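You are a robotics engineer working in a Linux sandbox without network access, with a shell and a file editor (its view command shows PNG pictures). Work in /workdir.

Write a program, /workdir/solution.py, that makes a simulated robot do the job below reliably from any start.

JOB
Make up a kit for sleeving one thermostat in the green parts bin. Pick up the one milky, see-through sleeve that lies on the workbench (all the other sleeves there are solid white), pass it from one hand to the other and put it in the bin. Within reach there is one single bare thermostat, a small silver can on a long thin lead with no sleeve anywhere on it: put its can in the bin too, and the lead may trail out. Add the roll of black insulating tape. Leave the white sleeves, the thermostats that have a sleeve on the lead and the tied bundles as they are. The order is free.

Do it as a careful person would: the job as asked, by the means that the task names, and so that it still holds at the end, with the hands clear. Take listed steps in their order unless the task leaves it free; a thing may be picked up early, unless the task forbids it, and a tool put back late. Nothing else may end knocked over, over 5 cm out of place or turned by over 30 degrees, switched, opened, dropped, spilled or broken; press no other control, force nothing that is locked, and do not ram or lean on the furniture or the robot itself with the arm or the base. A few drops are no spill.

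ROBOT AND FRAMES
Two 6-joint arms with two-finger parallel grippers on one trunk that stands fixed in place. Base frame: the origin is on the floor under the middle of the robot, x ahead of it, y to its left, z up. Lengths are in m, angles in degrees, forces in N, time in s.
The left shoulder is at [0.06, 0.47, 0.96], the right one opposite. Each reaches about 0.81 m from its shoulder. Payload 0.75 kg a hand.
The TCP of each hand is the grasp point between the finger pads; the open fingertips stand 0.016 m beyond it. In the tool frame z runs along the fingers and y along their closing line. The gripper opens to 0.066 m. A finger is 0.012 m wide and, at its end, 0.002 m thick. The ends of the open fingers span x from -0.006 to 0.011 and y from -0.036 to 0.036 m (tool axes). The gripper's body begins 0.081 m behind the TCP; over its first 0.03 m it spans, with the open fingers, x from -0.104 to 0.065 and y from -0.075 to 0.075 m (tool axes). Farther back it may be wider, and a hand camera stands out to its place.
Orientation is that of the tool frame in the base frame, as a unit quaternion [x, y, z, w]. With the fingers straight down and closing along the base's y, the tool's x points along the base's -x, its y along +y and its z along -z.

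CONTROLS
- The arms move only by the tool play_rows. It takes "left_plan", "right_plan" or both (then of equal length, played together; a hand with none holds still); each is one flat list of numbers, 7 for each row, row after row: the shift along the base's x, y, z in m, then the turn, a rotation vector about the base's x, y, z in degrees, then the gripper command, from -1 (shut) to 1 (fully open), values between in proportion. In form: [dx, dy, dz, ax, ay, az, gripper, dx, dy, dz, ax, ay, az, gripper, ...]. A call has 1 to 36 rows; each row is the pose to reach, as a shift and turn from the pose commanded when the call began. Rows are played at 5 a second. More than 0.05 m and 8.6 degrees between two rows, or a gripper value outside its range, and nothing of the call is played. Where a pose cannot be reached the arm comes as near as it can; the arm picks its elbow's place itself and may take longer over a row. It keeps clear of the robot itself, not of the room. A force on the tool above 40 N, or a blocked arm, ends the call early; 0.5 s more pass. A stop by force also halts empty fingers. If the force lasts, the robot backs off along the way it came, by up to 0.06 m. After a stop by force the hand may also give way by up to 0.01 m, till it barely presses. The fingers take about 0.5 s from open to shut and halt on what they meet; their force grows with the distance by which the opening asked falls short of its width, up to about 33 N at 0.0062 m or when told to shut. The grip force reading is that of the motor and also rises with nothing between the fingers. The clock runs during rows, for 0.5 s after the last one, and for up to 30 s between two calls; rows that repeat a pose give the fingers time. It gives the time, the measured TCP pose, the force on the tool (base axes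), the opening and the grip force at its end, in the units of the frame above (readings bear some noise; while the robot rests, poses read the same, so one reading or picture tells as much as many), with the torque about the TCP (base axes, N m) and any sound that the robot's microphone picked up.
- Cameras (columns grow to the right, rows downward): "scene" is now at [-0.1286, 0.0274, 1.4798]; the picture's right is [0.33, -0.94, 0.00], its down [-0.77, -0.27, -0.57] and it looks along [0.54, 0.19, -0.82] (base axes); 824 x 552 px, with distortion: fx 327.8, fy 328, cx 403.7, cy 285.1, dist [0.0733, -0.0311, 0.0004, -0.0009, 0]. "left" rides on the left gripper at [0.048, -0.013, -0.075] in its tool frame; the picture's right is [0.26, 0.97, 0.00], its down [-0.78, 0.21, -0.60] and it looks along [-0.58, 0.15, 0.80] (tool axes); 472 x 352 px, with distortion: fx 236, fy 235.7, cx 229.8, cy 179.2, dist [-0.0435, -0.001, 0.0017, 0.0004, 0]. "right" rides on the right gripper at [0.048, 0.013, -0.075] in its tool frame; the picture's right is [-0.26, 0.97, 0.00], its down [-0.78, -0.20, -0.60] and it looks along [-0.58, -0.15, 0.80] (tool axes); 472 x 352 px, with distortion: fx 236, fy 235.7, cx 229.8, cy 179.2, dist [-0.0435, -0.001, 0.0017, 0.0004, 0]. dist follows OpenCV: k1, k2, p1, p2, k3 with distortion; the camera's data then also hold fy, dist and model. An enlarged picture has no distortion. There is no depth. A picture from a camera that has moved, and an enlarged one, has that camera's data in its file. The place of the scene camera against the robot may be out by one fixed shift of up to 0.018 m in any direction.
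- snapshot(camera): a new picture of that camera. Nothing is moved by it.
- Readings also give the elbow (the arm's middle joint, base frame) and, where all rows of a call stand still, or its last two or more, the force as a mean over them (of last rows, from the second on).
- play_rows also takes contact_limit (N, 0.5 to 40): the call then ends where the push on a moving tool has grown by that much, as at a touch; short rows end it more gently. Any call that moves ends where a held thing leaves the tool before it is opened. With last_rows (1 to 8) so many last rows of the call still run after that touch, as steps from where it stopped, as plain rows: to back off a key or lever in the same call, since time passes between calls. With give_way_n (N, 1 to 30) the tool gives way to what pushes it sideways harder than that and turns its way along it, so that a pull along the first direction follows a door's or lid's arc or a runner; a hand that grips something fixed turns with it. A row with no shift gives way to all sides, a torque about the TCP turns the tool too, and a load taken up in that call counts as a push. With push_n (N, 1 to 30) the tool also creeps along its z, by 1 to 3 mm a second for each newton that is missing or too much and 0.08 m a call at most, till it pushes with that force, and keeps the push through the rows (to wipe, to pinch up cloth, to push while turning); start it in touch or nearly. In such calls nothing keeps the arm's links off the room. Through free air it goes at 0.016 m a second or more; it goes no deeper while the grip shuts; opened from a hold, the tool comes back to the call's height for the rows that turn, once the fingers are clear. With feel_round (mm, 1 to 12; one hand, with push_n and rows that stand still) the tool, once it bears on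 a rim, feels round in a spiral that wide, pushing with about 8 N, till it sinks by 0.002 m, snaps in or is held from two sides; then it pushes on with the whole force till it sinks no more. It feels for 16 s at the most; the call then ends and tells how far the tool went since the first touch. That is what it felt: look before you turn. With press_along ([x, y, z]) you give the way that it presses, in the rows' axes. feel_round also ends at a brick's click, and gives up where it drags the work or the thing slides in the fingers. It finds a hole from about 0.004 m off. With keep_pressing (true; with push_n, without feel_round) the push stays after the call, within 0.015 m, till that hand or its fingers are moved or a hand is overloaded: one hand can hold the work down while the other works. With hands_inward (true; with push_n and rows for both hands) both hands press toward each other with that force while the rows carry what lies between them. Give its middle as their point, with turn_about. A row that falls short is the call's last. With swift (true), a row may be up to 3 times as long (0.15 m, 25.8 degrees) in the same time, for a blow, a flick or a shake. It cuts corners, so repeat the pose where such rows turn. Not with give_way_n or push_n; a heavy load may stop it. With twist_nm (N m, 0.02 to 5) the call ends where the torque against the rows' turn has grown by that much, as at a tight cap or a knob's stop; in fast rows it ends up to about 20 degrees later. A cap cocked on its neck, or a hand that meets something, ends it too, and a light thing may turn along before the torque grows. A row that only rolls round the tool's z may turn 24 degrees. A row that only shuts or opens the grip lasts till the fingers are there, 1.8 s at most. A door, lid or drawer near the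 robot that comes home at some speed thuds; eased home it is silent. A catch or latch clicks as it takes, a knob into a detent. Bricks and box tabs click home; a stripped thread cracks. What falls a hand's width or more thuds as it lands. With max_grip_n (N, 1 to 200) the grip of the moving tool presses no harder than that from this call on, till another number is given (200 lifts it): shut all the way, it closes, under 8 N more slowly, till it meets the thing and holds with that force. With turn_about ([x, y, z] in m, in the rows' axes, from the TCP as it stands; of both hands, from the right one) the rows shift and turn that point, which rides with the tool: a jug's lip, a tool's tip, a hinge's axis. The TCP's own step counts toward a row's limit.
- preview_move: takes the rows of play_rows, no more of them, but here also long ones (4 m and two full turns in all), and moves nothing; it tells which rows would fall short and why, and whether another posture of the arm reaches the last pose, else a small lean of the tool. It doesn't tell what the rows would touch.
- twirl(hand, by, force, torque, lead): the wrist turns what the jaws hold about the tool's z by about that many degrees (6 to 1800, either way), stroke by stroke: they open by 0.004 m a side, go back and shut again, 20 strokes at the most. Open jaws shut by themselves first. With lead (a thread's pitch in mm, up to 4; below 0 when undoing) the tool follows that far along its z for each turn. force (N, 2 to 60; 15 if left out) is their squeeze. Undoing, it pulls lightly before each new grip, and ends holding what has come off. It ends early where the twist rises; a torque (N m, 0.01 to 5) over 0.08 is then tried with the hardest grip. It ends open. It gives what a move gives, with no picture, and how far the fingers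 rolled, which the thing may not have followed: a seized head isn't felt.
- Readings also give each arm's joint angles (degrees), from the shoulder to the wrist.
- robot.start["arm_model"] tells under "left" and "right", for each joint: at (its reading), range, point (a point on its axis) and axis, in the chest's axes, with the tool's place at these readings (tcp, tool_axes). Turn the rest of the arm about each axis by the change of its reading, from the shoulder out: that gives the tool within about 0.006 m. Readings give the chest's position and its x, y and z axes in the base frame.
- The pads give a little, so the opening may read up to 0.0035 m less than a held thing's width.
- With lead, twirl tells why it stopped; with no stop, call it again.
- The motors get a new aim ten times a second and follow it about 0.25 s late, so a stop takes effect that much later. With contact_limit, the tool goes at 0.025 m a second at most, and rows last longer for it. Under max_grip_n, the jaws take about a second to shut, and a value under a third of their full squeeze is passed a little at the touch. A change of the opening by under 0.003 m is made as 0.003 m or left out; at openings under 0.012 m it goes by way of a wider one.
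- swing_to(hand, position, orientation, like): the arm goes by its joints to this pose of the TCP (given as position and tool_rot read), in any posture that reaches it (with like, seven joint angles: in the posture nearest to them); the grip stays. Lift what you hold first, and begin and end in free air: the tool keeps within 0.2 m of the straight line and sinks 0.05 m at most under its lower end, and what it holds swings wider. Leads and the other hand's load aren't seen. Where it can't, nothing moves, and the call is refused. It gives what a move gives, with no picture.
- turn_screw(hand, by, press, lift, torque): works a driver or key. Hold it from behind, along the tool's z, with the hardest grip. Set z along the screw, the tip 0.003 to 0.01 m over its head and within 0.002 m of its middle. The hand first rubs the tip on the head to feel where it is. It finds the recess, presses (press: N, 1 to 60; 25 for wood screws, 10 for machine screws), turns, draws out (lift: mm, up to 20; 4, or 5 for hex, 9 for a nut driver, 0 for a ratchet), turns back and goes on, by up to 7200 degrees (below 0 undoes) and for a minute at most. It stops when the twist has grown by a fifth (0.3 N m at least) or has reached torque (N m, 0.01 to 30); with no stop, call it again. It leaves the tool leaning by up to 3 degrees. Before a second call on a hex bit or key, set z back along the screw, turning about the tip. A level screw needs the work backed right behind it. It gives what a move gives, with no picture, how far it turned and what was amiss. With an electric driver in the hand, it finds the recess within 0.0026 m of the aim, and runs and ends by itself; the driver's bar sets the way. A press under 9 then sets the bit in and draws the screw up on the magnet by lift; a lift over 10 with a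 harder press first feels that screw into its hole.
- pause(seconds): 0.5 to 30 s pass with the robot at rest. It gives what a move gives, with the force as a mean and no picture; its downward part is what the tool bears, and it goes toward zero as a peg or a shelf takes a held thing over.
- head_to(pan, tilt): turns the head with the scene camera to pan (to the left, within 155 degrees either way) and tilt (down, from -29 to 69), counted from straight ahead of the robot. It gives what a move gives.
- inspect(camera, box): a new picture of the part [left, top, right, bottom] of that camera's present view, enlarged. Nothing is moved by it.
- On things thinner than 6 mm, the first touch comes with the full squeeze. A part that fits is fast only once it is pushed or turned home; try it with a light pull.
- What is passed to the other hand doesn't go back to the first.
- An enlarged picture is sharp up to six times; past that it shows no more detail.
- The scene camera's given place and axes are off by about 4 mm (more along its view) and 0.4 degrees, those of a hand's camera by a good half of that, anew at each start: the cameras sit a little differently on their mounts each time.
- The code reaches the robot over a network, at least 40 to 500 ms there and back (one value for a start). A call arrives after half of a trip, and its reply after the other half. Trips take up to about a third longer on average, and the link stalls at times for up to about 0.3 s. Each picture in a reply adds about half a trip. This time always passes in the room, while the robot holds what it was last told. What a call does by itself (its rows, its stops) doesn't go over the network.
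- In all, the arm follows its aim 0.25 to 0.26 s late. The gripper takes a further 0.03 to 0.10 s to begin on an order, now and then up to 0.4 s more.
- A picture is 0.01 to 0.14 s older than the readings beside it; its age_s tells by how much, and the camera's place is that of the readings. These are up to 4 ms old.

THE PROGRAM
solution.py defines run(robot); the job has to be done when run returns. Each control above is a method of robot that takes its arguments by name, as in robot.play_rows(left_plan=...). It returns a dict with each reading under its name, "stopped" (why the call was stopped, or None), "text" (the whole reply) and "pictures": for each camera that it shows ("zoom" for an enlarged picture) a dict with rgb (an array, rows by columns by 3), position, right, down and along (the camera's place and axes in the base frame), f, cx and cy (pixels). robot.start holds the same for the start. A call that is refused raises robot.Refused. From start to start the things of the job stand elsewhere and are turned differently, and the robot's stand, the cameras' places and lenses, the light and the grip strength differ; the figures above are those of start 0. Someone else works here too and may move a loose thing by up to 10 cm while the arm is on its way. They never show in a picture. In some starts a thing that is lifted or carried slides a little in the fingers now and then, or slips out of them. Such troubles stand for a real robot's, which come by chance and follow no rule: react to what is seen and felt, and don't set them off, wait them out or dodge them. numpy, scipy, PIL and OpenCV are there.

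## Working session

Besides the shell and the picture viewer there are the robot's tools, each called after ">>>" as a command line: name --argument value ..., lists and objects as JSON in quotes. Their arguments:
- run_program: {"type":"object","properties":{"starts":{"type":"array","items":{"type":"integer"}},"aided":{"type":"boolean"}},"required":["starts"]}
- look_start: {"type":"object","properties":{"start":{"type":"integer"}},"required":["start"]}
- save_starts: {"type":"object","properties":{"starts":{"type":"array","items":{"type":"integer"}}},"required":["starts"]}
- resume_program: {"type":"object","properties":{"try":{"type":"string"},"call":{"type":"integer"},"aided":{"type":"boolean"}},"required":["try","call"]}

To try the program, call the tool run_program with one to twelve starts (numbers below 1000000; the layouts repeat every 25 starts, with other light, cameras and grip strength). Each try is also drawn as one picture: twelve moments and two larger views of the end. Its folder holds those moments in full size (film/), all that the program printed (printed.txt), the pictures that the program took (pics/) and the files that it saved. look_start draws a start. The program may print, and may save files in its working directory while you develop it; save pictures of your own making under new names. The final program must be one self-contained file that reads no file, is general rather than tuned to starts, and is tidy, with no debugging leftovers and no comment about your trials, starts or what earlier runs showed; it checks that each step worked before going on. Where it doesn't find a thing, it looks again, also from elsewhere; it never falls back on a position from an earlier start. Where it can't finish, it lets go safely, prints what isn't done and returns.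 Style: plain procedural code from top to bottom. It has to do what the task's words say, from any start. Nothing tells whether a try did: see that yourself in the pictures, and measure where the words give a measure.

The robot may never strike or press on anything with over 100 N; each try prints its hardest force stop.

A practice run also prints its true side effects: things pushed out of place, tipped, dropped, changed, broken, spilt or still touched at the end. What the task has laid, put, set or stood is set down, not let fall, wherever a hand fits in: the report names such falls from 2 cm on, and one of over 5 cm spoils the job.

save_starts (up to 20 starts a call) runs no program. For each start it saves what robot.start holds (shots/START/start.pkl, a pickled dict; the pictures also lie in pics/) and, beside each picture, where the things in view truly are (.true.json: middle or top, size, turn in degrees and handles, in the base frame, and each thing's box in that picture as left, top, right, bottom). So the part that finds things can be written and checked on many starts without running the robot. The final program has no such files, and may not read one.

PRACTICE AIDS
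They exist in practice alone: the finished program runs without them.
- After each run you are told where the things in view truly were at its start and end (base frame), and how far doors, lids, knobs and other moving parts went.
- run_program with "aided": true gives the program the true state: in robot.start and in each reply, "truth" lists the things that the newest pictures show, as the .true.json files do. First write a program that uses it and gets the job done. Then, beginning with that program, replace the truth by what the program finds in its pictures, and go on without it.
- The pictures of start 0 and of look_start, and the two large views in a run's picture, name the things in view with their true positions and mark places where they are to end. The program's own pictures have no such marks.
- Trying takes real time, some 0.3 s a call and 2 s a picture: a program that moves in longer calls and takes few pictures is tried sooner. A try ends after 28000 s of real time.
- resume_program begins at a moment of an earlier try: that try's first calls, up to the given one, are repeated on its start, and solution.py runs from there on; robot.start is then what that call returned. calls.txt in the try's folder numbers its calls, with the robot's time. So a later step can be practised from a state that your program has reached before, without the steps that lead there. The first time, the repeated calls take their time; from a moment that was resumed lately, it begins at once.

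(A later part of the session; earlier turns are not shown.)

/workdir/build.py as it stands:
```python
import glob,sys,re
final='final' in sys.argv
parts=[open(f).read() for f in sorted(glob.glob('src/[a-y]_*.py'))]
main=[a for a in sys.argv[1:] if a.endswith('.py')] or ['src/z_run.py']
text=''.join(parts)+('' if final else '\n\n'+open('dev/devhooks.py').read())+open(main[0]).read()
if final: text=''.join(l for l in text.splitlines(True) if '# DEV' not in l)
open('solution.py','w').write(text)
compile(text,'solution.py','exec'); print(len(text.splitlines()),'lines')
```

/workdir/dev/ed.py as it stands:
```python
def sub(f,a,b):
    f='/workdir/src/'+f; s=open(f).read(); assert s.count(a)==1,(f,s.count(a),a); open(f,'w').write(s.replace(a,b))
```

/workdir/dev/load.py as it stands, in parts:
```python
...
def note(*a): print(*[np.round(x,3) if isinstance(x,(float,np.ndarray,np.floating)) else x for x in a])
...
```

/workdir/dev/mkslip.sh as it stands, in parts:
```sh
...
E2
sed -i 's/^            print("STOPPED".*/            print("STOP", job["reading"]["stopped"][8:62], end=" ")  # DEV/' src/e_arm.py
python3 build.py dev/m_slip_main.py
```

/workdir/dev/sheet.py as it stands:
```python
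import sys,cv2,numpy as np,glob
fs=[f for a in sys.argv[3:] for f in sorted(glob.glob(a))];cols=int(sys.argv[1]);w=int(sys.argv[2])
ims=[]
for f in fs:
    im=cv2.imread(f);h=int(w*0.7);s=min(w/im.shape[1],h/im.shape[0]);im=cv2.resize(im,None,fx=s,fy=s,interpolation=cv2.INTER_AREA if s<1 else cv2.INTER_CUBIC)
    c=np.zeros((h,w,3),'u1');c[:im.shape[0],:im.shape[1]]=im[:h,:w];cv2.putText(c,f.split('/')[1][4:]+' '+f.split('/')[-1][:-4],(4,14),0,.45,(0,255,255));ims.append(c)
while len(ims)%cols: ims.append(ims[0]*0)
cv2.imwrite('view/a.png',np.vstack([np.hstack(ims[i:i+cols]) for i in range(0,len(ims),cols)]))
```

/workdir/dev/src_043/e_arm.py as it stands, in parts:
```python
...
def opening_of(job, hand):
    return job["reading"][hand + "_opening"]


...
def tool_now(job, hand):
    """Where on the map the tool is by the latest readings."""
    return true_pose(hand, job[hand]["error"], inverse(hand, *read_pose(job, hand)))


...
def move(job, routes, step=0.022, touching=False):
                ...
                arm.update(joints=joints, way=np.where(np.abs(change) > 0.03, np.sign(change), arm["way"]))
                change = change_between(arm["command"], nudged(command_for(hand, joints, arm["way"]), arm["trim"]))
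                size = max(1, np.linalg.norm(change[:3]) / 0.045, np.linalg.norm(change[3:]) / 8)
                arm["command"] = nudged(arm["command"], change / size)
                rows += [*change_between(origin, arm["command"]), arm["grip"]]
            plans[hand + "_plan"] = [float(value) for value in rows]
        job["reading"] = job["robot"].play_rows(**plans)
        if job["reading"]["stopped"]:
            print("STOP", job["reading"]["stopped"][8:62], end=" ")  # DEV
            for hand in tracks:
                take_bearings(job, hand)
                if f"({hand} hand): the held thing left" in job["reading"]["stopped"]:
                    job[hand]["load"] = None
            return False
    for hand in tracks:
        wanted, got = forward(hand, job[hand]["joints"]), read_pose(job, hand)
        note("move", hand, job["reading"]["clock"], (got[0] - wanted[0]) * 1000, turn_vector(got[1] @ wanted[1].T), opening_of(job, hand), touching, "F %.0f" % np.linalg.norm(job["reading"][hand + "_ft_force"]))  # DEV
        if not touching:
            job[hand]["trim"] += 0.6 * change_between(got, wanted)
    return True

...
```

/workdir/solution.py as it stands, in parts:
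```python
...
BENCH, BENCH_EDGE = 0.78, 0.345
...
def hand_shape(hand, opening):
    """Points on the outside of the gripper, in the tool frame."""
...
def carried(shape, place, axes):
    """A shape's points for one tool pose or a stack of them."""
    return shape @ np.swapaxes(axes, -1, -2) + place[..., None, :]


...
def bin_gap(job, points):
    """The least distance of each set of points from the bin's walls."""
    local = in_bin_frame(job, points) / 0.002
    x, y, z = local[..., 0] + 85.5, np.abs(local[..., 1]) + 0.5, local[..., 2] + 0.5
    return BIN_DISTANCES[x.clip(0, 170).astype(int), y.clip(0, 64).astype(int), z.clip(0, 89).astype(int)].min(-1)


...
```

>>> run_program --starts '[90,93,94,96,97,98,99,101,104,108,117,128]'

```text
start 90: the program ran to its end; ended at 430 s after 141 calls; force stops 2, the hardest at 40 N; side effects: none; picture: runs/045_start90/film.png
truly, at the start (base frame, m): milky sleeve middle [0.524, 0.14, 0.782], turned -90.0 degrees; green parts bin middle [0.58, -0.02, 0.842], turned -90.0 degrees; thermostat middle [0.617, 0.164, 0.789], turned -104.0 degrees; insulating tape middle [0.447, 0.123, 0.789], turned 95.0 degrees; sleeved thermostat middle [0.438, 0.227, 0.789], turned -102.0 degrees; half-sleeved thermostat middle [0.402, 0.071, 0.789], turned 4.0 degrees; lead wire middle [0.39, 0.303, 0.782]; half-fitted sleeve middle [0.382, 0.313, 0.782], turned 84.0 degrees; sleeved thermostat middle [0.472, 0.243, 0.789], turned -82.0 degrees; sleeved thermostat middle [0.463, 0.286, 0.789], turned -76.0 degrees; fitted sleeve middle [0.491, 0.225, 0.785], turned 5.0 degrees; sleeved thermostat middle [0.489, 0.272, 0.789], turned -130.0 degrees; sleeved thermostat middle [0.451, 0.33, 0.789], turned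 -90.0 degrees; fitted sleeve middle [0.526, 0.253, 0.785], turned 12.0 degrees; fitted sleeve middle [0.537, 0.248, 0.788], turned -20.0 degrees; fitted sleeve middle [0.517, 0.29, 0.785], turned 0.0 degrees
truly, at the end (base frame, m): milky sleeve middle [0.551, 0.003, 0.786], turned 122.0 degrees; green parts bin middle [0.58, -0.02, 0.842], turned -90.0 degrees; thermostat middle [0.543, -0.016, 0.811], turned -98.0 degrees; insulating tape middle [0.53, -0.024, 0.796], turned 52.0 degrees; wide sleeve bundle middle [0.428, -0.328, 0.809], turned -90.0 degrees; half-fitted sleeve middle [0.382, 0.313, 0.782], turned 84.0 degrees; lead wire middle [0.39, 0.303, 0.782]; sleeved thermostat middle [0.451, 0.33, 0.789], turned -90.0 degrees; sleeved thermostat middle [0.463, 0.286, 0.789], turned -76.0 degrees; sleeve middle [0.52, 0.483, 0.782], turned -44.0 degrees; sleeve middle [0.524, 0.462, 0.782], turned 132.0 degrees; sleeve middle [0.518, 0.389, 0.782], turned -157.0 degrees; fitted sleeve middle [0.504, 0.322, 0.785], turned -13.0 degrees; sleeved thermostat middle [0.438, 0.227, 0.789], turned -102.0 degrees; sleeve middle [0.547, 0.482, 0.784], turned -40.0 degrees; sleeved thermostat middle [0.489, 0.272, 0.789], turned -130.0 degrees

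start 93: the program ran to its end; ended at 368 s after 136 calls; force stops 0; side effects: none; picture: runs/045_start93/film.png
truly, at the start (base frame, m): milky sleeve middle [0.524, 0.14, 0.782], turned -90.0 degrees; green parts bin middle [0.58, -0.02, 0.842], turned -90.0 degrees; thermostat middle [0.617, 0.164, 0.789], turned -104.0 degrees; insulating tape middle [0.464, 0.134, 0.789], turned -80.0 degrees; lead wire middle [0.39, 0.303, 0.782]; half-fitted sleeve middle [0.382, 0.313, 0.782], turned 84.0 degrees; sleeved thermostat middle [0.438, 0.227, 0.789], turned -102.0 degrees; sleeved thermostat middle [0.463, 0.286, 0.789], turned -76.0 degrees; sleeved thermostat middle [0.451, 0.33, 0.789], turned -90.0 degrees; sleeved thermostat middle [0.472, 0.243, 0.789], turned -82.0 degrees; sleeved thermostat middle [0.489, 0.272, 0.789], turned -130.0 degrees; fitted sleeve middle [0.491, 0.225, 0.785], turned 5.0 degrees; half-sleeved thermostat middle [0.402, 0.071, 0.789], turned 4.0 degrees; fitted sleeve middle [0.504, 0.322, 0.785], turned -13.0 degrees; fitted sleeve middle [0.517, 0.29, 0.785], turned 0.0 degrees; fitted sleeve middle [0.526, 0.253, 0.785], turned 12.0 degrees
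truly, at the end (base frame, m): milky sleeve middle [0.542, -0.018, 0.786], turned 114.0 degrees; green parts bin middle [0.58, -0.02, 0.842], turned -90.0 degrees; thermostat middle [0.526, 0.002, 0.793], turned -97.0 degrees; insulating tape middle [0.54, -0.045, 0.797], turned -108.0 degrees; wide sleeve bundle middle [0.429, -0.328, 0.809], turned -90.0 degrees; half-fitted sleeve middle [0.382, 0.313, 0.782], turned 84.0 degrees; lead wire middle [0.39, 0.303, 0.782]; sleeved thermostat middle [0.451, 0.33, 0.789], turned -90.0 degrees; sleeved thermostat middle [0.463, 0.286, 0.789], turned -76.0 degrees; sleeve middle [0.52, 0.483, 0.782], turned -44.0 degrees; sleeve middle [0.523, 0.462, 0.782], turned 132.0 degrees; sleeve middle [0.518, 0.389, 0.782], turned -157.0 degrees; fitted sleeve middle [0.504, 0.322, 0.785], turned -13.0 degrees; sleeve middle [0.547, 0.482, 0.784], turned -40.0 degrees; sleeved thermostat middle [0.438, 0.227, 0.789], turned -102.0 degrees; sleeved thermostat middle [0.489, 0.272, 0.789], turned -130.0 degrees

start 94: the program ran to its end; ended at 425 s after 144 calls; force stops 7, the hardest at 40 N; side effects: none; picture: runs/045_start94/film.png
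truly, at the start (base frame, m): milky sleeve middle [0.524, 0.14, 0.782], turned -90.0 degrees; green parts bin middle [0.58, -0.02, 0.842], turned -90.0 degrees; thermostat middle [0.617, 0.164, 0.789], turned -104.0 degrees; insulating tape middle [0.457, 0.128, 0.789], turned 172.0 degrees; half-sleeved thermostat middle [0.402, 0.071, 0.789], turned 4.0 degrees; sleeved thermostat middle [0.438, 0.227, 0.789], turned -102.0 degrees; lead wire middle [0.39, 0.303, 0.782]; sleeved thermostat middle [0.472, 0.243, 0.789], turned -82.0 degrees; half-fitted sleeve middle [0.382, 0.313, 0.782], turned 84.0 degrees; sleeved thermostat middle [0.463, 0.286, 0.789], turned -76.0 degrees; fitted sleeve middle [0.491, 0.225, 0.785], turned 5.0 degrees; sleeved thermostat middle [0.489, 0.272, 0.789], turned -130.0 degrees; sleeved thermostat middle [0.451, 0.33, 0.789], turned -90.0 degrees; fitted sleeve middle [0.526, 0.253, 0.785], turned 12.0 degrees; fitted sleeve middle [0.537, 0.248, 0.788], turned -20.0 degrees; fitted sleeve middle [0.517, 0.29, 0.785], turned 0.0 degrees
truly, at the end (base frame, m): milky sleeve middle [0.545, -0.014, 0.786], turned 123.0 degrees; green parts bin middle [0.58, -0.02, 0.842], turned -90.0 degrees; thermostat middle [0.525, -0.005, 0.792], turned -115.0 degrees; insulating tape middle [0.551, -0.044, 0.797], turned 69.0 degrees; wide sleeve bundle middle [0.428, -0.328, 0.809], turned -90.0 degrees; half-fitted sleeve middle [0.382, 0.313, 0.782], turned 84.0 degrees; lead wire middle [0.39, 0.303, 0.782]; sleeved thermostat middle [0.451, 0.33, 0.789], turned -90.0 degrees; sleeved thermostat middle [0.463, 0.286, 0.789], turned -76.0 degrees; sleeve middle [0.52, 0.483, 0.782], turned -44.0 degrees; sleeve middle [0.524, 0.462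, 0.782], turned 132.0 degrees; sleeve middle [0.518, 0.389, 0.782], turned -157.0 degrees; fitted sleeve middle [0.504, 0.322, 0.785], turned -13.0 degrees; sleeve middle [0.547, 0.482, 0.784], turned -40.0 degrees; sleeved thermostat middle [0.438, 0.227, 0.789], turned -102.0 degrees; sleeve middle [0.547, 0.518, 0.782], turned 168.0 degrees

start 96: the program ran to its end; ended at 411 s after 136 calls; force stops 0; side effects: none; picture: runs/045_start96/film.png
truly, at the start (base frame, m): milky sleeve middle [0.524, 0.14, 0.782], turned -90.0 degrees; green parts bin middle [0.58, -0.02, 0.842], turned -90.0 degrees; thermostat middle [0.617, 0.164, 0.789], turned -104.0 degrees; insulating tape middle [0.463, 0.146, 0.789], turned -18.0 degrees; sleeved thermostat middle [0.438, 0.227, 0.789], turned -102.0 degrees; half-sleeved thermostat middle [0.402, 0.071, 0.789], turned 4.0 degrees; lead wire middle [0.39, 0.303, 0.782]; half-fitted sleeve middle [0.382, 0.313, 0.782], turned 84.0 degrees; sleeved thermostat middle [0.472, 0.243, 0.789], turned -82.0 degrees; sleeved thermostat middle [0.463, 0.286, 0.789], turned -76.0 degrees; fitted sleeve middle [0.491, 0.225, 0.785], turned 5.0 degrees; sleeved thermostat middle [0.489, 0.272, 0.789], turned -130.0 degrees; sleeved thermostat middle [0.451, 0.33, 0.789], turned -90.0 degrees; fitted sleeve middle [0.526, 0.253, 0.785], turned 12.0 degrees; fitted sleeve middle [0.537, 0.248, 0.788], turned -20.0 degrees; fitted sleeve middle [0.517, 0.29, 0.785], turned 0.0 degrees
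truly, at the end (base frame, m): milky sleeve middle [0.537, -0.007, 0.786], turned 120.0 degrees; green parts bin middle [0.58, -0.02, 0.842], turned -90.0 degrees; thermostat middle [0.521, -0.004, 0.791], turned -70.0 degrees; insulating tape middle [0.533, -0.049, 0.796], turned -50.0 degrees; wide sleeve bundle middle [0.428, -0.328, 0.809], turned -90.0 degrees; half-fitted sleeve middle [0.382, 0.313, 0.782], turned 84.0 degrees; lead wire middle [0.39, 0.303, 0.782]; sleeved thermostat middle [0.451, 0.33, 0.789], turned -90.0 degrees; sleeve middle [0.52, 0.483, 0.782], turned -44.0 degrees; sleeved thermostat middle [0.463, 0.286, 0.789], turned -76.0 degrees; sleeve middle [0.524, 0.462, 0.782], turned 132.0 degrees; sleeve middle [0.518, 0.389, 0.782], turned -157.0 degrees; fitted sleeve middle [0.504, 0.322, 0.785], turned -13.0 degrees; sleeve middle [0.547, 0.482, 0.784], turned -40.0 degrees; sleeved thermostat middle [0.438, 0.227, 0.789], turned -102.0 degrees; sleeve middle [0.547, 0.518, 0.782], turned 168.0 degrees

start 97: the program ran to its end; ended at 391 s after 138 calls; force stops 2, the hardest at 40 N; side effects: none; picture: runs/045_start97/film.png
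truly, at the start (base frame, m): milky sleeve middle [0.524, 0.14, 0.782], turned -90.0 degrees; green parts bin middle [0.58, -0.02, 0.842], turned -90.0 degrees; thermostat middle [0.617, 0.164, 0.789], turned -104.0 degrees; insulating tape middle [0.46, 0.142, 0.789], turned 15.0 degrees; sleeved thermostat middle [0.438, 0.227, 0.789], turned -102.0 degrees; half-sleeved thermostat middle [0.402, 0.071, 0.789], turned 4.0 degrees; lead wire middle [0.39, 0.303, 0.782]; half-fitted sleeve middle [0.382, 0.313, 0.782], turned 84.0 degrees; sleeved thermostat middle [0.472, 0.243, 0.789], turned -82.0 degrees; sleeved thermostat middle [0.463, 0.286, 0.789], turned -76.0 degrees; fitted sleeve middle [0.491, 0.225, 0.785], turned 5.0 degrees; sleeved thermostat middle [0.489, 0.272, 0.789], turned -130.0 degrees; sleeved thermostat middle [0.451, 0.33, 0.789], turned -90.0 degrees; fitted sleeve middle [0.526, 0.253, 0.785], turned 12.0 degrees; fitted sleeve middle [0.537, 0.248, 0.788], turned -20.0 degrees; fitted sleeve middle [0.517, 0.29, 0.785], turned 0.0 degrees
truly, at the end (base frame, m): milky sleeve middle [0.54, -0.012, 0.786], turned 115.0 degrees; green parts bin middle [0.58, -0.02, 0.842], turned -90.0 degrees; thermostat middle [0.565, 0.004, 0.788], turned -105.0 degrees; insulating tape middle [0.537, -0.037, 0.797], turned -6.0 degrees; wide sleeve bundle middle [0.428, -0.328, 0.809], turned -90.0 degrees; half-fitted sleeve middle [0.382, 0.313, 0.782], turned 84.0 degrees; lead wire middle [0.39, 0.303, 0.782]; sleeved thermostat middle [0.451, 0.33, 0.789], turned -90.0 degrees; sleeved thermostat middle [0.463, 0.286, 0.789], turned -76.0 degrees; sleeve middle [0.52, 0.483, 0.782], turned -44.0 degrees; sleeve middle [0.524, 0.462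, 0.782], turned 132.0 degrees; sleeve middle [0.518, 0.389, 0.782], turned -157.0 degrees; fitted sleeve middle [0.504, 0.322, 0.785], turned -13.0 degrees; sleeved thermostat middle [0.438, 0.227, 0.789], turned -102.0 degrees; sleeve middle [0.547, 0.482, 0.784], turned -40.0 degrees; sleeved thermostat middle [0.489, 0.272, 0.789], turned -130.0 degrees

start 98: the program ran to its end; ended at 374 s after 136 calls; force stops 0; side effects: none; picture: runs/045_start98/film.png
truly, at the start (base frame, m): milky sleeve middle [0.524, 0.14, 0.782], turned -90.0 degrees; green parts bin middle [0.58, -0.02, 0.842], turned -90.0 degrees; thermostat middle [0.617, 0.164, 0.789], turned -104.0 degrees; insulating tape middle [0.459, 0.151, 0.789], turned 8.0 degrees; half-sleeved thermostat middle [0.402, 0.071, 0.789], turned 4.0 degrees; sleeved thermostat middle [0.438, 0.227, 0.789], turned -102.0 degrees; lead wire middle [0.39, 0.303, 0.782]; half-fitted sleeve middle [0.382, 0.313, 0.782], turned 84.0 degrees; sleeved thermostat middle [0.472, 0.243, 0.789], turned -82.0 degrees; sleeved thermostat middle [0.463, 0.286, 0.789], turned -76.0 degrees; fitted sleeve middle [0.491, 0.225, 0.785], turned 5.0 degrees; sleeved thermostat middle [0.489, 0.272, 0.789], turned -130.0 degrees; sleeved thermostat middle [0.451, 0.33, 0.789], turned -90.0 degrees; wide sleeve bundle middle [0.428, -0.328, 0.809], turned -90.0 degrees; fitted sleeve middle [0.526, 0.253, 0.785], turned 12.0 degrees; fitted sleeve middle [0.537, 0.248, 0.788], turned -20.0 degrees
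truly, at the end (base frame, m): milky sleeve middle [0.529, -0.008, 0.786], turned 122.0 degrees; green parts bin middle [0.58, -0.02, 0.842], turned -90.0 degrees; thermostat middle [0.531, -0.002, 0.793], turned -109.0 degrees; insulating tape middle [0.538, -0.051, 0.796], turned -22.0 degrees; wide sleeve bundle middle [0.428, -0.328, 0.809], turned -90.0 degrees; half-fitted sleeve middle [0.382, 0.313, 0.782], turned 84.0 degrees; lead wire middle [0.39, 0.303, 0.782]; sleeved thermostat middle [0.451, 0.33, 0.789], turned -90.0 degrees; sleeved thermostat middle [0.463, 0.286, 0.789], turned -76.0 degrees; sleeve middle [0.52, 0.483, 0.782], turned -44.0 degrees; sleeve middle [0.524, 0.462, 0.782], turned 132.0 degrees; sleeve middle [0.518, 0.389, 0.782], turned -157.0 degrees; fitted sleeve middle [0.504, 0.322, 0.785], turned -13.0 degrees; sleeved thermostat middle [0.438, 0.227, 0.789], turned -102.0 degrees; sleeve middle [0.547, 0.482, 0.784], turned -40.0 degrees; sleeved thermostat middle [0.489, 0.272, 0.789], turned -130.0 degrees

start 99: the program ran to its end; ended at 367 s after 136 calls; force stops 0; side effects: none; picture: runs/045_start99/film.png
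truly, at the start (base frame, m): milky sleeve middle [0.524, 0.14, 0.782], turned -90.0 degrees; green parts bin middle [0.58, -0.02, 0.842], turned -90.0 degrees; thermostat middle [0.617, 0.164, 0.789], turned -104.0 degrees; insulating tape middle [0.469, 0.134, 0.789], turned -99.0 degrees; sleeved thermostat middle [0.438, 0.227, 0.789], turned -102.0 degrees; lead wire middle [0.39, 0.303, 0.782]; half-fitted sleeve middle [0.382, 0.313, 0.782], turned 84.0 degrees; sleeved thermostat middle [0.463, 0.286, 0.789], turned -76.0 degrees; sleeved thermostat middle [0.472, 0.243, 0.789], turned -82.0 degrees; sleeved thermostat middle [0.451, 0.33, 0.789], turned -90.0 degrees; sleeved thermostat middle [0.489, 0.272, 0.789], turned -130.0 degrees; half-sleeved thermostat middle [0.402, 0.071, 0.789], turned 4.0 degrees; fitted sleeve middle [0.491, 0.225, 0.785], turned 5.0 degrees; fitted sleeve middle [0.517, 0.29, 0.785], turned 0.0 degrees; fitted sleeve middle [0.504, 0.322, 0.785], turned -13.0 degrees; fitted sleeve middle [0.526, 0.253, 0.785], turned 12.0 degrees
truly, at the end (base frame, m): milky sleeve middle [0.556, -0.005, 0.786], turned 113.0 degrees; green parts bin middle [0.58, -0.02, 0.842], turned -90.0 degrees; thermostat middle [0.532, 0.005, 0.788], turned -89.0 degrees; insulating tape middle [0.546, -0.04, 0.796], turned -128.0 degrees; wide sleeve bundle middle [0.428, -0.328, 0.809], turned -90.0 degrees; half-fitted sleeve middle [0.382, 0.313, 0.782], turned 84.0 degrees; lead wire middle [0.39, 0.303, 0.782]; sleeved thermostat middle [0.451, 0.33, 0.789], turned -90.0 degrees; sleeved thermostat middle [0.463, 0.286, 0.789], turned -76.0 degrees; sleeve middle [0.52, 0.483, 0.782], turned -44.0 degrees; sleeve middle [0.524, 0.462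, 0.782], turned 132.0 degrees; sleeve middle [0.518, 0.389, 0.782], turned -157.0 degrees; fitted sleeve middle [0.504, 0.322, 0.785], turned -13.0 degrees; sleeved thermostat middle [0.438, 0.227, 0.789], turned -102.0 degrees; sleeve middle [0.547, 0.482, 0.784], turned -40.0 degrees; sleeved thermostat middle [0.489, 0.272, 0.789], turned -130.0 degrees

start 101: the program ran to its end; ended at 486 s after 164 calls; force stops 12, the hardest at 40 N; side effects: none; picture: runs/045_start101/film.png
truly, at the start (base frame, m): milky sleeve middle [0.524, 0.14, 0.782], turned -90.0 degrees; green parts bin middle [0.58, -0.02, 0.842], turned -90.0 degrees; thermostat middle [0.617, 0.164, 0.789], turned -104.0 degrees; insulating tape middle [0.45, 0.138, 0.789], turned 66.0 degrees; half-sleeved thermostat middle [0.402, 0.071, 0.789], turned 4.0 degrees; sleeved thermostat middle [0.438, 0.227, 0.789], turned -102.0 degrees; lead wire middle [0.39, 0.303, 0.782]; half-fitted sleeve middle [0.382, 0.313, 0.782], turned 84.0 degrees; sleeved thermostat middle [0.472, 0.243, 0.789], turned -82.0 degrees; sleeved thermostat middle [0.463, 0.286, 0.789], turned -76.0 degrees; fitted sleeve middle [0.491, 0.225, 0.785], turned 5.0 degrees; sleeved thermostat middle [0.489, 0.272, 0.789], turned -130.0 degrees; sleeved thermostat middle [0.451, 0.33, 0.789], turned -90.0 degrees; fitted sleeve middle [0.526, 0.253, 0.785], turned 12.0 degrees; fitted sleeve middle [0.537, 0.248, 0.788], turned -19.0 degrees; fitted sleeve middle [0.517, 0.29, 0.785], turned 0.0 degrees
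truly, at the end (base frame, m): milky sleeve middle [0.544, -0.015, 0.786], turned 123.0 degrees; green parts bin middle [0.58, -0.02, 0.842], turned -90.0 degrees; thermostat middle [0.547, 0.007, 0.791], turned -123.0 degrees; insulating tape middle [0.547, -0.042, 0.797], turned 40.0 degrees; wide sleeve bundle middle [0.429, -0.328, 0.809], turned -90.0 degrees; half-fitted sleeve middle [0.382, 0.313, 0.782], turned 84.0 degrees; lead wire middle [0.39, 0.303, 0.782]; sleeved thermostat middle [0.451, 0.33, 0.789], turned -90.0 degrees; sleeved thermostat middle [0.463, 0.286, 0.789], turned -76.0 degrees; sleeve middle [0.52, 0.483, 0.782], turned -44.0 degrees; sleeve middle [0.523, 0.462, 0.782], turned 132.0 degrees; sleeve middle [0.518, 0.389, 0.782], turned -157.0 degrees; fitted sleeve middle [0.504, 0.322, 0.785], turned -13.0 degrees; sleeved thermostat middle [0.438, 0.227, 0.789], turned -102.0 degrees; sleeve middle [0.547, 0.482, 0.784], turned -40.0 degrees; sleeved thermostat middle [0.489, 0.272, 0.789], turned -130.0 degrees

start 104: the program ran to its end; ended at 399 s after 144 calls; force stops 0; side effects: none; picture: runs/045_start104/film.png
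truly, at the start (base frame, m): milky sleeve middle [0.524, 0.14, 0.782], turned -90.0 degrees; green parts bin middle [0.58, -0.02, 0.842], turned -90.0 degrees; thermostat middle [0.617, 0.164, 0.789], turned -104.0 degrees; insulating tape middle [0.458, 0.139, 0.789], turned -5.0 degrees; half-sleeved thermostat middle [0.402, 0.071, 0.789], turned 4.0 degrees; sleeved thermostat middle [0.438, 0.227, 0.789], turned -102.0 degrees; lead wire middle [0.39, 0.303, 0.782]; half-fitted sleeve middle [0.382, 0.313, 0.782], turned 84.0 degrees; sleeved thermostat middle [0.472, 0.243, 0.789], turned -82.0 degrees; sleeved thermostat middle [0.463, 0.286, 0.789], turned -76.0 degrees; sleeved thermostat middle [0.451, 0.33, 0.789], turned -90.0 degrees; fitted sleeve middle [0.491, 0.225, 0.785], turned 5.0 degrees; sleeved thermostat middle [0.489, 0.272, 0.789], turned -130.0 degrees; wide sleeve bundle middle [0.429, -0.328, 0.809], turned -90.0 degrees; fitted sleeve middle [0.526, 0.253, 0.785], turned 12.0 degrees; fitted sleeve middle [0.517, 0.29, 0.785], turned 0.0 degrees
truly, at the end (base frame, m): milky sleeve middle [0.591, 0.005, 0.786], turned 176.0 degrees; green parts bin middle [0.58, -0.02, 0.842], turned -90.0 degrees; thermostat middle [0.531, 0.006, 0.791], turned -111.0 degrees; insulating tape middle [0.566, -0.044, 0.793], turned -117.0 degrees; wide sleeve bundle middle [0.429, -0.328, 0.809], turned -90.0 degrees; half-fitted sleeve middle [0.382, 0.313, 0.782], turned 84.0 degrees; lead wire middle [0.39, 0.303, 0.782]; sleeved thermostat middle [0.451, 0.33, 0.789], turned -90.0 degrees; sleeved thermostat middle [0.463, 0.286, 0.789], turned -76.0 degrees; sleeve middle [0.52, 0.483, 0.782], turned -44.0 degrees; sleeve middle [0.523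, 0.462, 0.782], turned 132.0 degrees; sleeve middle [0.518, 0.389, 0.782], turned -157.0 degrees; fitted sleeve middle [0.504, 0.322, 0.785], turned -13.0 degrees; sleeved thermostat middle [0.438, 0.227, 0.789], turned -102.0 degrees; sleeved thermostat middle [0.489, 0.272, 0.789], turned -130.0 degrees; sleeve middle [0.547, 0.482, 0.784], turned -40.0 degrees

start 108: the program ran to its end; ended at 369 s after 136 calls; force stops 0; side effects: none; picture: runs/045_start108/film.png
truly, at the start (base frame, m): milky sleeve middle [0.524, 0.14, 0.782], turned -90.0 degrees; green parts bin middle [0.58, -0.02, 0.842], turned -90.0 degrees; thermostat middle [0.617, 0.164, 0.789], turned -104.0 degrees; insulating tape middle [0.448, 0.141, 0.789], turned 40.0 degrees; half-sleeved thermostat middle [0.402, 0.071, 0.789], turned 4.0 degrees; sleeved thermostat middle [0.438, 0.227, 0.789], turned -102.0 degrees; lead wire middle [0.39, 0.303, 0.782]; half-fitted sleeve middle [0.382, 0.313, 0.782], turned 84.0 degrees; sleeved thermostat middle [0.472, 0.243, 0.789], turned -82.0 degrees; sleeved thermostat middle [0.463, 0.286, 0.789], turned -76.0 degrees; fitted sleeve middle [0.491, 0.225, 0.785], turned 5.0 degrees; sleeved thermostat middle [0.489, 0.272, 0.789], turned -130.0 degrees; sleeved thermostat middle [0.451, 0.33, 0.789], turned -90.0 degrees; fitted sleeve middle [0.526, 0.253, 0.785], turned 12.0 degrees; fitted sleeve middle [0.537, 0.248, 0.788], turned -20.0 degrees; fitted sleeve middle [0.517, 0.29, 0.785], turned 0.0 degrees
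truly, at the end (base frame, m): milky sleeve middle [0.543, -0.02, 0.786], turned 122.0 degrees; green parts bin middle [0.58, -0.02, 0.842], turned -90.0 degrees; thermostat middle [0.561, 0.001, 0.788], turned -110.0 degrees; insulating tape middle [0.535, -0.049, 0.796], turned 0.0 degrees; wide sleeve bundle middle [0.428, -0.328, 0.809], turned -90.0 degrees; half-fitted sleeve middle [0.382, 0.313, 0.782], turned 84.0 degrees; lead wire middle [0.39, 0.303, 0.782]; sleeved thermostat middle [0.451, 0.33, 0.789], turned -90.0 degrees; sleeved thermostat middle [0.463, 0.286, 0.789], turned -76.0 degrees; sleeve middle [0.52, 0.483, 0.782], turned -44.0 degrees; sleeve middle [0.524, 0.462, 0.782], turned 132.0 degrees; sleeve middle [0.518, 0.389, 0.782], turned -157.0 degrees; fitted sleeve middle [0.504, 0.322, 0.785], turned -13.0 degrees; sleeved thermostat middle [0.438, 0.227, 0.789], turned -102.0 degrees; sleeve middle [0.547, 0.482, 0.784], turned -40.0 degrees; sleeved thermostat middle [0.489, 0.272, 0.789], turned -130.0 degrees

start 117: the program ran to its end; ended at 474 s after 170 calls; force stops 0; side effects: none; picture: runs/045_start117/film.png
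truly, at the start (base frame, m): milky sleeve middle [0.574, 0.14, 0.782], turned -90.0 degrees; green parts bin middle [0.63, -0.02, 0.842], turned -90.0 degrees; thermostat middle [0.667, 0.164, 0.789], turned -104.0 degrees; insulating tape middle [0.51, 0.133, 0.789], turned 140.0 degrees; half-fitted sleeve middle [0.432, 0.313, 0.782], turned 84.0 degrees; lead wire middle [0.44, 0.303, 0.782]; sleeved thermostat middle [0.488, 0.227, 0.789], turned -102.0 degrees; sleeved thermostat middle [0.513, 0.286, 0.789], turned -76.0 degrees; sleeved thermostat middle [0.522, 0.243, 0.789], turned -82.0 degrees; sleeved thermostat middle [0.501, 0.329, 0.789], turned -90.0 degrees; sleeved thermostat middle [0.539, 0.272, 0.789], turned -130.0 degrees; half-sleeved thermostat middle [0.452, 0.071, 0.789], turned 4.0 degrees; fitted sleeve middle [0.541, 0.225, 0.785], turned 5.0 degrees; fitted sleeve middle [0.554, 0.322, 0.785], turned -13.0 degrees; fitted sleeve middle [0.567, 0.29, 0.785], turned 0.0 degrees; fitted sleeve middle [0.576, 0.253, 0.785], turned 12.0 degrees
truly, at the end (base frame, m): milky sleeve middle [0.598, -0.077, 0.786], turned 129.0 degrees; green parts bin middle [0.627, -0.084, 0.842], turned -90.0 degrees; insulating tape middle [0.602, -0.095, 0.797], turned 87.0 degrees; wide sleeve bundle middle [0.478, -0.328, 0.809], turned -90.0 degrees; half-fitted sleeve middle [0.432, 0.313, 0.782], turned 84.0 degrees; lead wire middle [0.44, 0.303, 0.782]; sleeved thermostat middle [0.501, 0.329, 0.789], turned -90.0 degrees; sleeved thermostat middle [0.513, 0.286, 0.789], turned -76.0 degrees

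start 128: the program ran to its end; ended at 388 s after 137 calls; force stops 0; side effects: milky sleeve was let fall 3 cm into its place; picture: runs/045_start128/film.png
truly, at the start (base frame, m): milky sleeve middle [0.574, 0.14, 0.782], turned -90.0 degrees; green parts bin middle [0.63, -0.02, 0.842], turned -90.0 degrees; thermostat middle [0.667, 0.164, 0.789], turned -104.0 degrees; insulating tape middle [0.516, 0.137, 0.789], turned -163.0 degrees; half-fitted sleeve middle [0.432, 0.313, 0.782], turned 84.0 degrees; lead wire middle [0.44, 0.303, 0.782]; sleeved thermostat middle [0.488, 0.227, 0.789], turned -102.0 degrees; sleeved thermostat middle [0.513, 0.286, 0.789], turned -76.0 degrees; sleeved thermostat middle [0.501, 0.329, 0.789], turned -90.0 degrees; sleeved thermostat middle [0.522, 0.243, 0.789], turned -82.0 degrees; sleeved thermostat middle [0.539, 0.272, 0.789], turned -130.0 degrees; half-sleeved thermostat middle [0.452, 0.071, 0.789], turned 4.0 degrees; fitted sleeve middle [0.541, 0.225, 0.785], turned 5.0 degrees; fitted sleeve middle [0.554, 0.322, 0.785], turned -13.0 degrees; fitted sleeve middle [0.567, 0.29, 0.785], turned 0.0 degrees; fitted sleeve middle [0.576, 0.253, 0.785], turned 12.0 degrees
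truly, at the end (base frame, m): milky sleeve middle [0.561, -0.009, 0.787], turned 70.0 degrees; green parts bin middle [0.63, -0.02, 0.842], turned -90.0 degrees; thermostat middle [0.58, -0.021, 0.811], turned -156.0 degrees; insulating tape middle [0.599, -0.004, 0.796], turned 131.0 degrees; wide sleeve bundle middle [0.478, -0.328, 0.809], turned -90.0 degrees; half-fitted sleeve middle [0.432, 0.313, 0.782], turned 84.0 degrees; lead wire middle [0.44, 0.303, 0.782]; sleeved thermostat middle [0.501, 0.329, 0.789], turned -90.0 degrees; sleeved thermostat middle [0.513, 0.286, 0.789], turned -76.0 degrees
```

```bash
cd /workdir && for d in runs/045_start*; do echo "$d: $(cat $d/printed.txt | head -3)"; done; python3 dev/sheet.py 4 400 $(for d in runs/045_start*; do ls $d/pics/*_right.png | tail -1; done); grep -v "play_rows$\|inspect$\|snapshot$\|head_to$" runs/045_start101/calls.txt | head
```

```text
runs/045_start101: 
runs/045_start104: 
runs/045_start108: 
runs/045_start117: 
runs/045_start128: 
runs/045_start90: 
runs/045_start93: 
runs/045_start94: 
runs/045_start96: 
runs/045_start97: 
runs/045_start98: 
runs/045_start99: 
```

View /workdir/view/a.png

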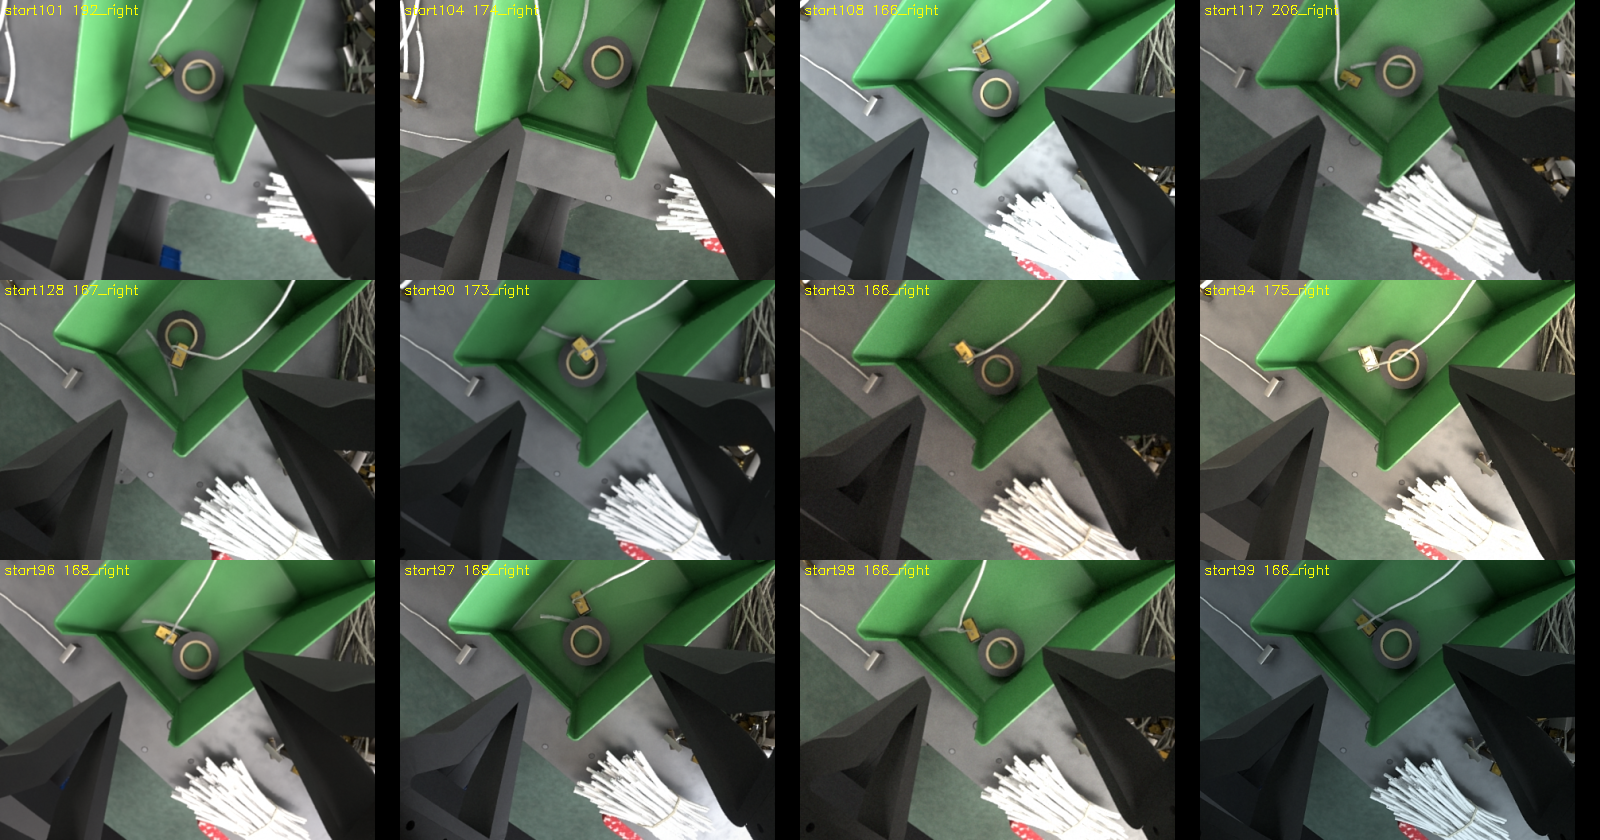

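View /workdir/runs/045_start117/film.png

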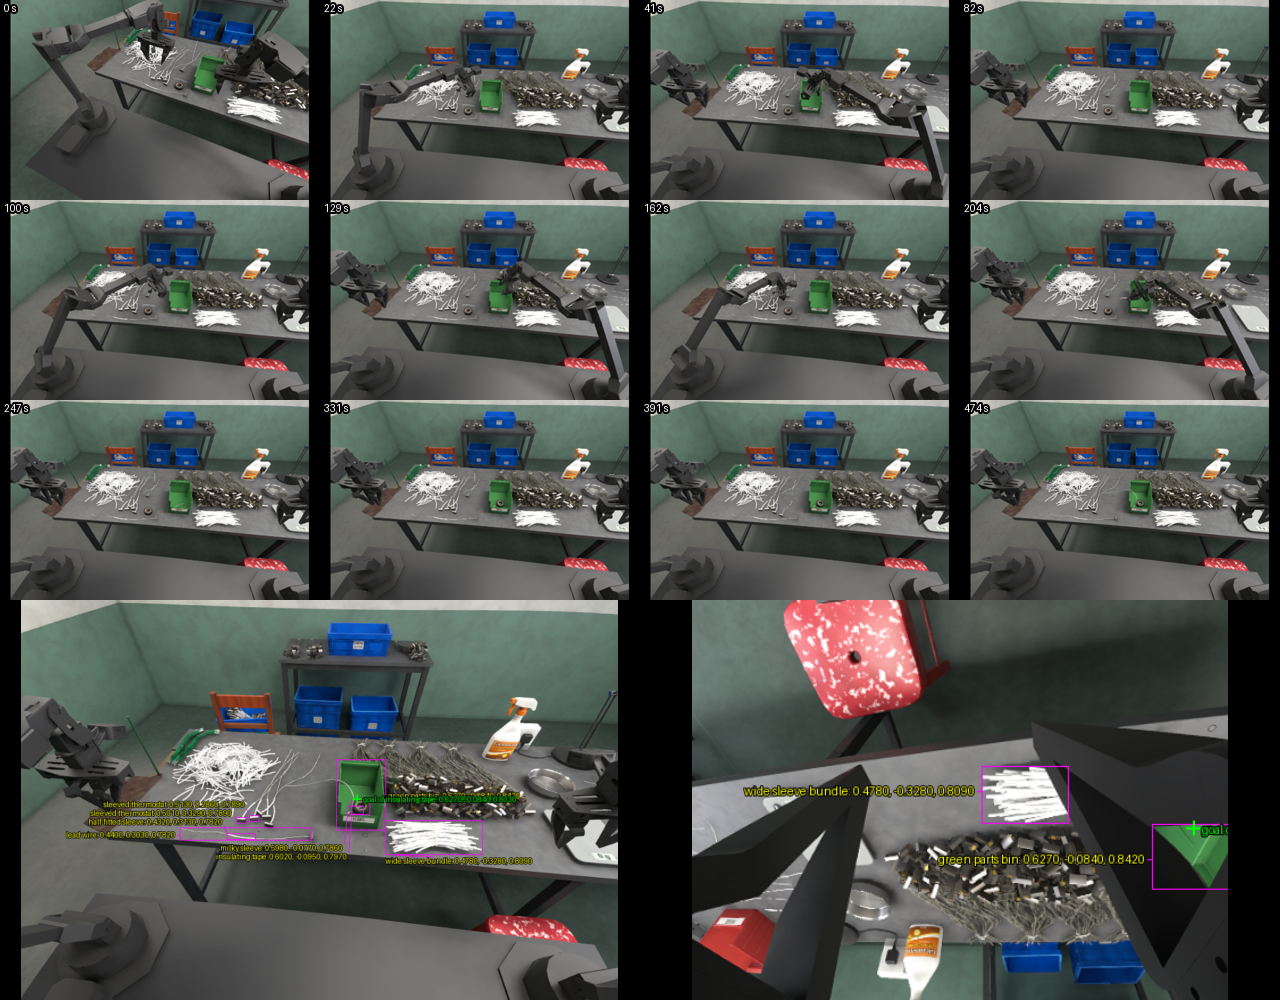

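```bash
cd /workdir && cp solution.py dev/solution_045.py && rm -rf dev/src_045 && cp -r src dev/src_045 && python3 - <<'E'
exec(open('dev/ed.py').read())
sub('e_arm.py','''            print("STOP", job["reading"]["stopped"][8:62], end=" ")  # DEV
''','''            print("STOP", job["reading"]["stopped"][8:62], end=" ")  # DEV
            for hand in tracks:  # DEV
                pts = carried(hand_shape(hand, opening_of(job, hand)), *tool_now(job, hand))  # DEV
                note("STOP", hand, job["reading"]["clock"], "step", step, "touching", touching, tool_now(job, hand)[0], "over bench", pts[:, 2].min() - BENCH, "bin gap", job["chart"] and bin_gap(job, pts), "elbow", np.array(job["reading"][hand + "_elbow"]), "F", np.array(job["reading"][hand + "_ft_force"]), job["reading"]["stopped"][:150])  # DEV
''')
E
python3 build.py
```

```text
1744 lines
```

>>> run_program --starts '[101,94]'

```text
start 101: the program ran to its end; ended at 394 s after 156 calls; force stops 2, the hardest at 40 N; side effects: milky sleeve was let fall 2 cm into its place; picture: runs/046_start101/film.png
truly, at the start (base frame, m): milky sleeve middle [0.524, 0.14, 0.782], turned -90.0 degrees; green parts bin middle [0.58, -0.02, 0.842], turned -90.0 degrees; thermostat middle [0.617, 0.164, 0.789], turned -104.0 degrees; insulating tape middle [0.45, 0.138, 0.789], turned 66.0 degrees; half-sleeved thermostat middle [0.402, 0.071, 0.789], turned 4.0 degrees; sleeved thermostat middle [0.438, 0.227, 0.789], turned -102.0 degrees; lead wire middle [0.39, 0.303, 0.782]; half-fitted sleeve middle [0.382, 0.313, 0.782], turned 84.0 degrees; sleeved thermostat middle [0.472, 0.243, 0.789], turned -82.0 degrees; sleeved thermostat middle [0.463, 0.286, 0.789], turned -76.0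 degrees; fitted sleeve middle [0.491, 0.225, 0.785], turned 5.0 degrees; sleeved thermostat middle [0.489, 0.272, 0.789], turned -130.0 degrees; sleeved thermostat middle [0.451, 0.33, 0.789], turned -90.0 degrees; fitted sleeve middle [0.526, 0.253, 0.785], turned 12.0 degrees; fitted sleeve middle [0.537, 0.248, 0.788], turned -19.0 degrees; fitted sleeve middle [0.517, 0.29, 0.785], turned 0.0 degrees
truly, at the end (base frame, m): milky sleeve middle [0.529, -0.005, 0.786], turned 104.0 degrees; green parts bin middle [0.58, -0.02, 0.842], turned -90.0 degrees; thermostat middle [0.528, 0.008, 0.793], turned -128.0 degrees; insulating tape middle [0.545, -0.035, 0.797], turned 42.0 degrees; wide sleeve bundle middle [0.429, -0.328, 0.809], turned -90.0 degrees; half-fitted sleeve middle [0.382, 0.313, 0.782], turned 84.0 degrees; lead wire middle [0.39, 0.303, 0.782]; sleeved thermostat middle [0.451, 0.33, 0.789], turned -90.0 degrees; sleeved thermostat middle [0.463, 0.286, 0.789], turned -76.0 degrees; sleeve middle [0.52, 0.483, 0.782], turned -44.0 degrees; sleeve middle [0.523, 0.462, 0.782], turned 132.0 degrees; sleeve middle [0.518, 0.389, 0.782], turned -157.0 degrees; fitted sleeve middle [0.504, 0.322, 0.785], turned -13.0 degrees; sleeved thermostat middle [0.438, 0.227, 0.789], turned -102.0 degrees; sleeve middle [0.547, 0.482, 0.784], turned -40.0 degrees; sleeved thermostat middle [0.489, 0.272, 0.789], turned -130.0 degrees
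STOP in row 4 (right hand): the force on the tool passed it STOP in row 6 (right hand): the force on the tool passed it eeve 1 180 | tape 1 268 | stat 2 383 |

start 94: the program ran to its end; ended at 421 s after 152 calls; force stops 4, the hardest at 40 N; side effects: none; picture: runs/046_start94/film.png
truly, at the start (base frame, m): milky sleeve middle [0.524, 0.14, 0.782], turned -90.0 degrees; green parts bin middle [0.58, -0.02, 0.842], turned -90.0 degrees; thermostat middle [0.617, 0.164, 0.789], turned -104.0 degrees; insulating tape middle [0.457, 0.128, 0.789], turned 172.0 degrees; half-sleeved thermostat middle [0.402, 0.071, 0.789], turned 4.0 degrees; sleeved thermostat middle [0.438, 0.227, 0.789], turned -102.0 degrees; lead wire middle [0.39, 0.303, 0.782]; sleeved thermostat middle [0.472, 0.243, 0.789], turned -82.0 degrees; half-fitted sleeve middle [0.382, 0.313, 0.782], turned 84.0 degrees; sleeved thermostat middle [0.463, 0.286, 0.789], turned -76.0 degrees; fitted sleeve middle [0.491, 0.225, 0.785], turned 5.0 degrees; sleeved thermostat middle [0.489, 0.272, 0.789], turned -130.0 degrees; sleeved thermostat middle [0.451, 0.33, 0.789], turned -90.0 degrees; fitted sleeve middle [0.526, 0.253, 0.785], turned 12.0 degrees; fitted sleeve middle [0.537, 0.248, 0.788], turned -20.0 degrees; fitted sleeve middle [0.517, 0.29, 0.785], turned 0.0 degrees
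truly, at the end (base frame, m): milky sleeve middle [0.527, -0.019, 0.786], turned 124.0 degrees; green parts bin middle [0.58, -0.02, 0.842], turned -90.0 degrees; thermostat middle [0.512, 0.003, 0.793], turned -98.0 degrees; insulating tape middle [0.556, -0.048, 0.796], turned 107.0 degrees; wide sleeve bundle middle [0.428, -0.328, 0.809], turned -90.0 degrees; half-fitted sleeve middle [0.382, 0.313, 0.782], turned 84.0 degrees; lead wire middle [0.39, 0.303, 0.782]; sleeved thermostat middle [0.451, 0.33, 0.789], turned -90.0 degrees; sleeved thermostat middle [0.463, 0.286, 0.789], turned -76.0 degrees; sleeve middle [0.52, 0.483, 0.782], turned -44.0 degrees; sleeve middle [0.524, 0.462, 0.782], turned 132.0 degrees; sleeve middle [0.518, 0.389, 0.782], turned -157.0 degrees; fitted sleeve middle [0.504, 0.322, 0.785], turned -13.0 degrees; sleeve middle [0.547, 0.482, 0.784], turned -40.0 degrees; sleeved thermostat middle [0.438, 0.227, 0.789], turned -102.0 degrees; sleeved thermostat middle [0.489, 0.272, 0.789], turned -130.0 degrees
eeve 1 189 | STOP in row 4 (left hand): the force on the tool passed its STOP in row 4 (left hand): the force on the tool passed its STOP in row 6 (left hand): the force on the tool passed its tape 1 291 | STOP in row 5 (left hand): the force on the tool passed its stat 2 414 |
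```

```bash
cd /workdir && cp dev/solution_045.py solution.py && grep -h -B2 "^STOP" runs/046_start*/notes.txt | cut -c1-260
```

```text
grip right 143.3 0 0.0042 4.2 None
grip right 145.2 0.0154 0.0153 0.1 None
STOP right 146.5 step 0.01 touching False [ 0.523 -0.001  0.834] over bench 0.03337 bin gap 0.006801 elbow [ 0.3 -0.3  1.1] F [-17.6 -20.1   0.2] stopped in row 4 (right hand): the force on the tool passed its limit at 40 N (the readings are from after the sto
STOP right 148.2 step 0.009 touching False [ 0.522 -0.004  0.84 ] over bench 0.03959 bin gap 0.009708 elbow [ 0.3 -0.3  1.1] F [-23.  -28.   -0.2] stopped in row 6 (right hand): the force on the tool passed its limit at 40 N (the readings are from after the st
--
move left 249.9 [-1.9 -1.1  0.7] [-0.078 -0.201 -0.395] 0.0129 True F 34
grip left 252.1 0.0249 0.0247 0.1 None
STOP left 253.7 step 0.01 touching False [ 0.548 -0.043  0.85 ] over bench 0.04737 bin gap 0.009 elbow [0.2 0.2 1. ] F [-20.7  30.    1.8] stopped in row 4 (left hand): the force on the tool passed its limit at 40 N (the readings are from after the stop); the 
STOP left 255.3 step 0.009 touching False [ 0.544 -0.042  0.846] over bench 0.04413 bin gap 0.008139 elbow [0.2 0.2 1. ] F [-21.5  29.1   1.9] stopped in row 4 (left hand): the force on the tool passed its limit at 40 N (the readings are from after the stop); 
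STOP left 257.4 step 0.006 touching False [ 0.543 -0.035  0.839] over bench 0.03718 bin gap 0.0015 elbow [0.2 0.2 1.1] F [-19.8  26.6   2.9] stopped in row 6 (left hand): the force on the tool passed its limit at 40 N (the readings are from after the stop); th
--
move left 315.8 [-1.4  0.5  1. ] [ 0.022  0.4   -0.135] 0.0502 True F 34
grip left 318 0 0.0289 22.1 None
STOP left 319.8 step 0.01 touching False [0.617 0.176 0.81 ] over bench 0.01301 bin gap 0.037 elbow [0.3 0.3 1.1] F [-19.7  11.3   0.7] stopped in row 5 (left hand): the force on the tool passed its limit at 40 N (the readings are from after the stop); the com
```

```bash
cd /workdir && python3 build.py final && cmp solution.py dev/solution_045.py && echo same-as-045 && ls runs | sed 's/.*start//' | sort -n | uniq | grep -x -E "109|114|130|132|135|141|153|236|127|142|112|120" | wc -l
```

```text
1671 lines
same-as-045
0
```

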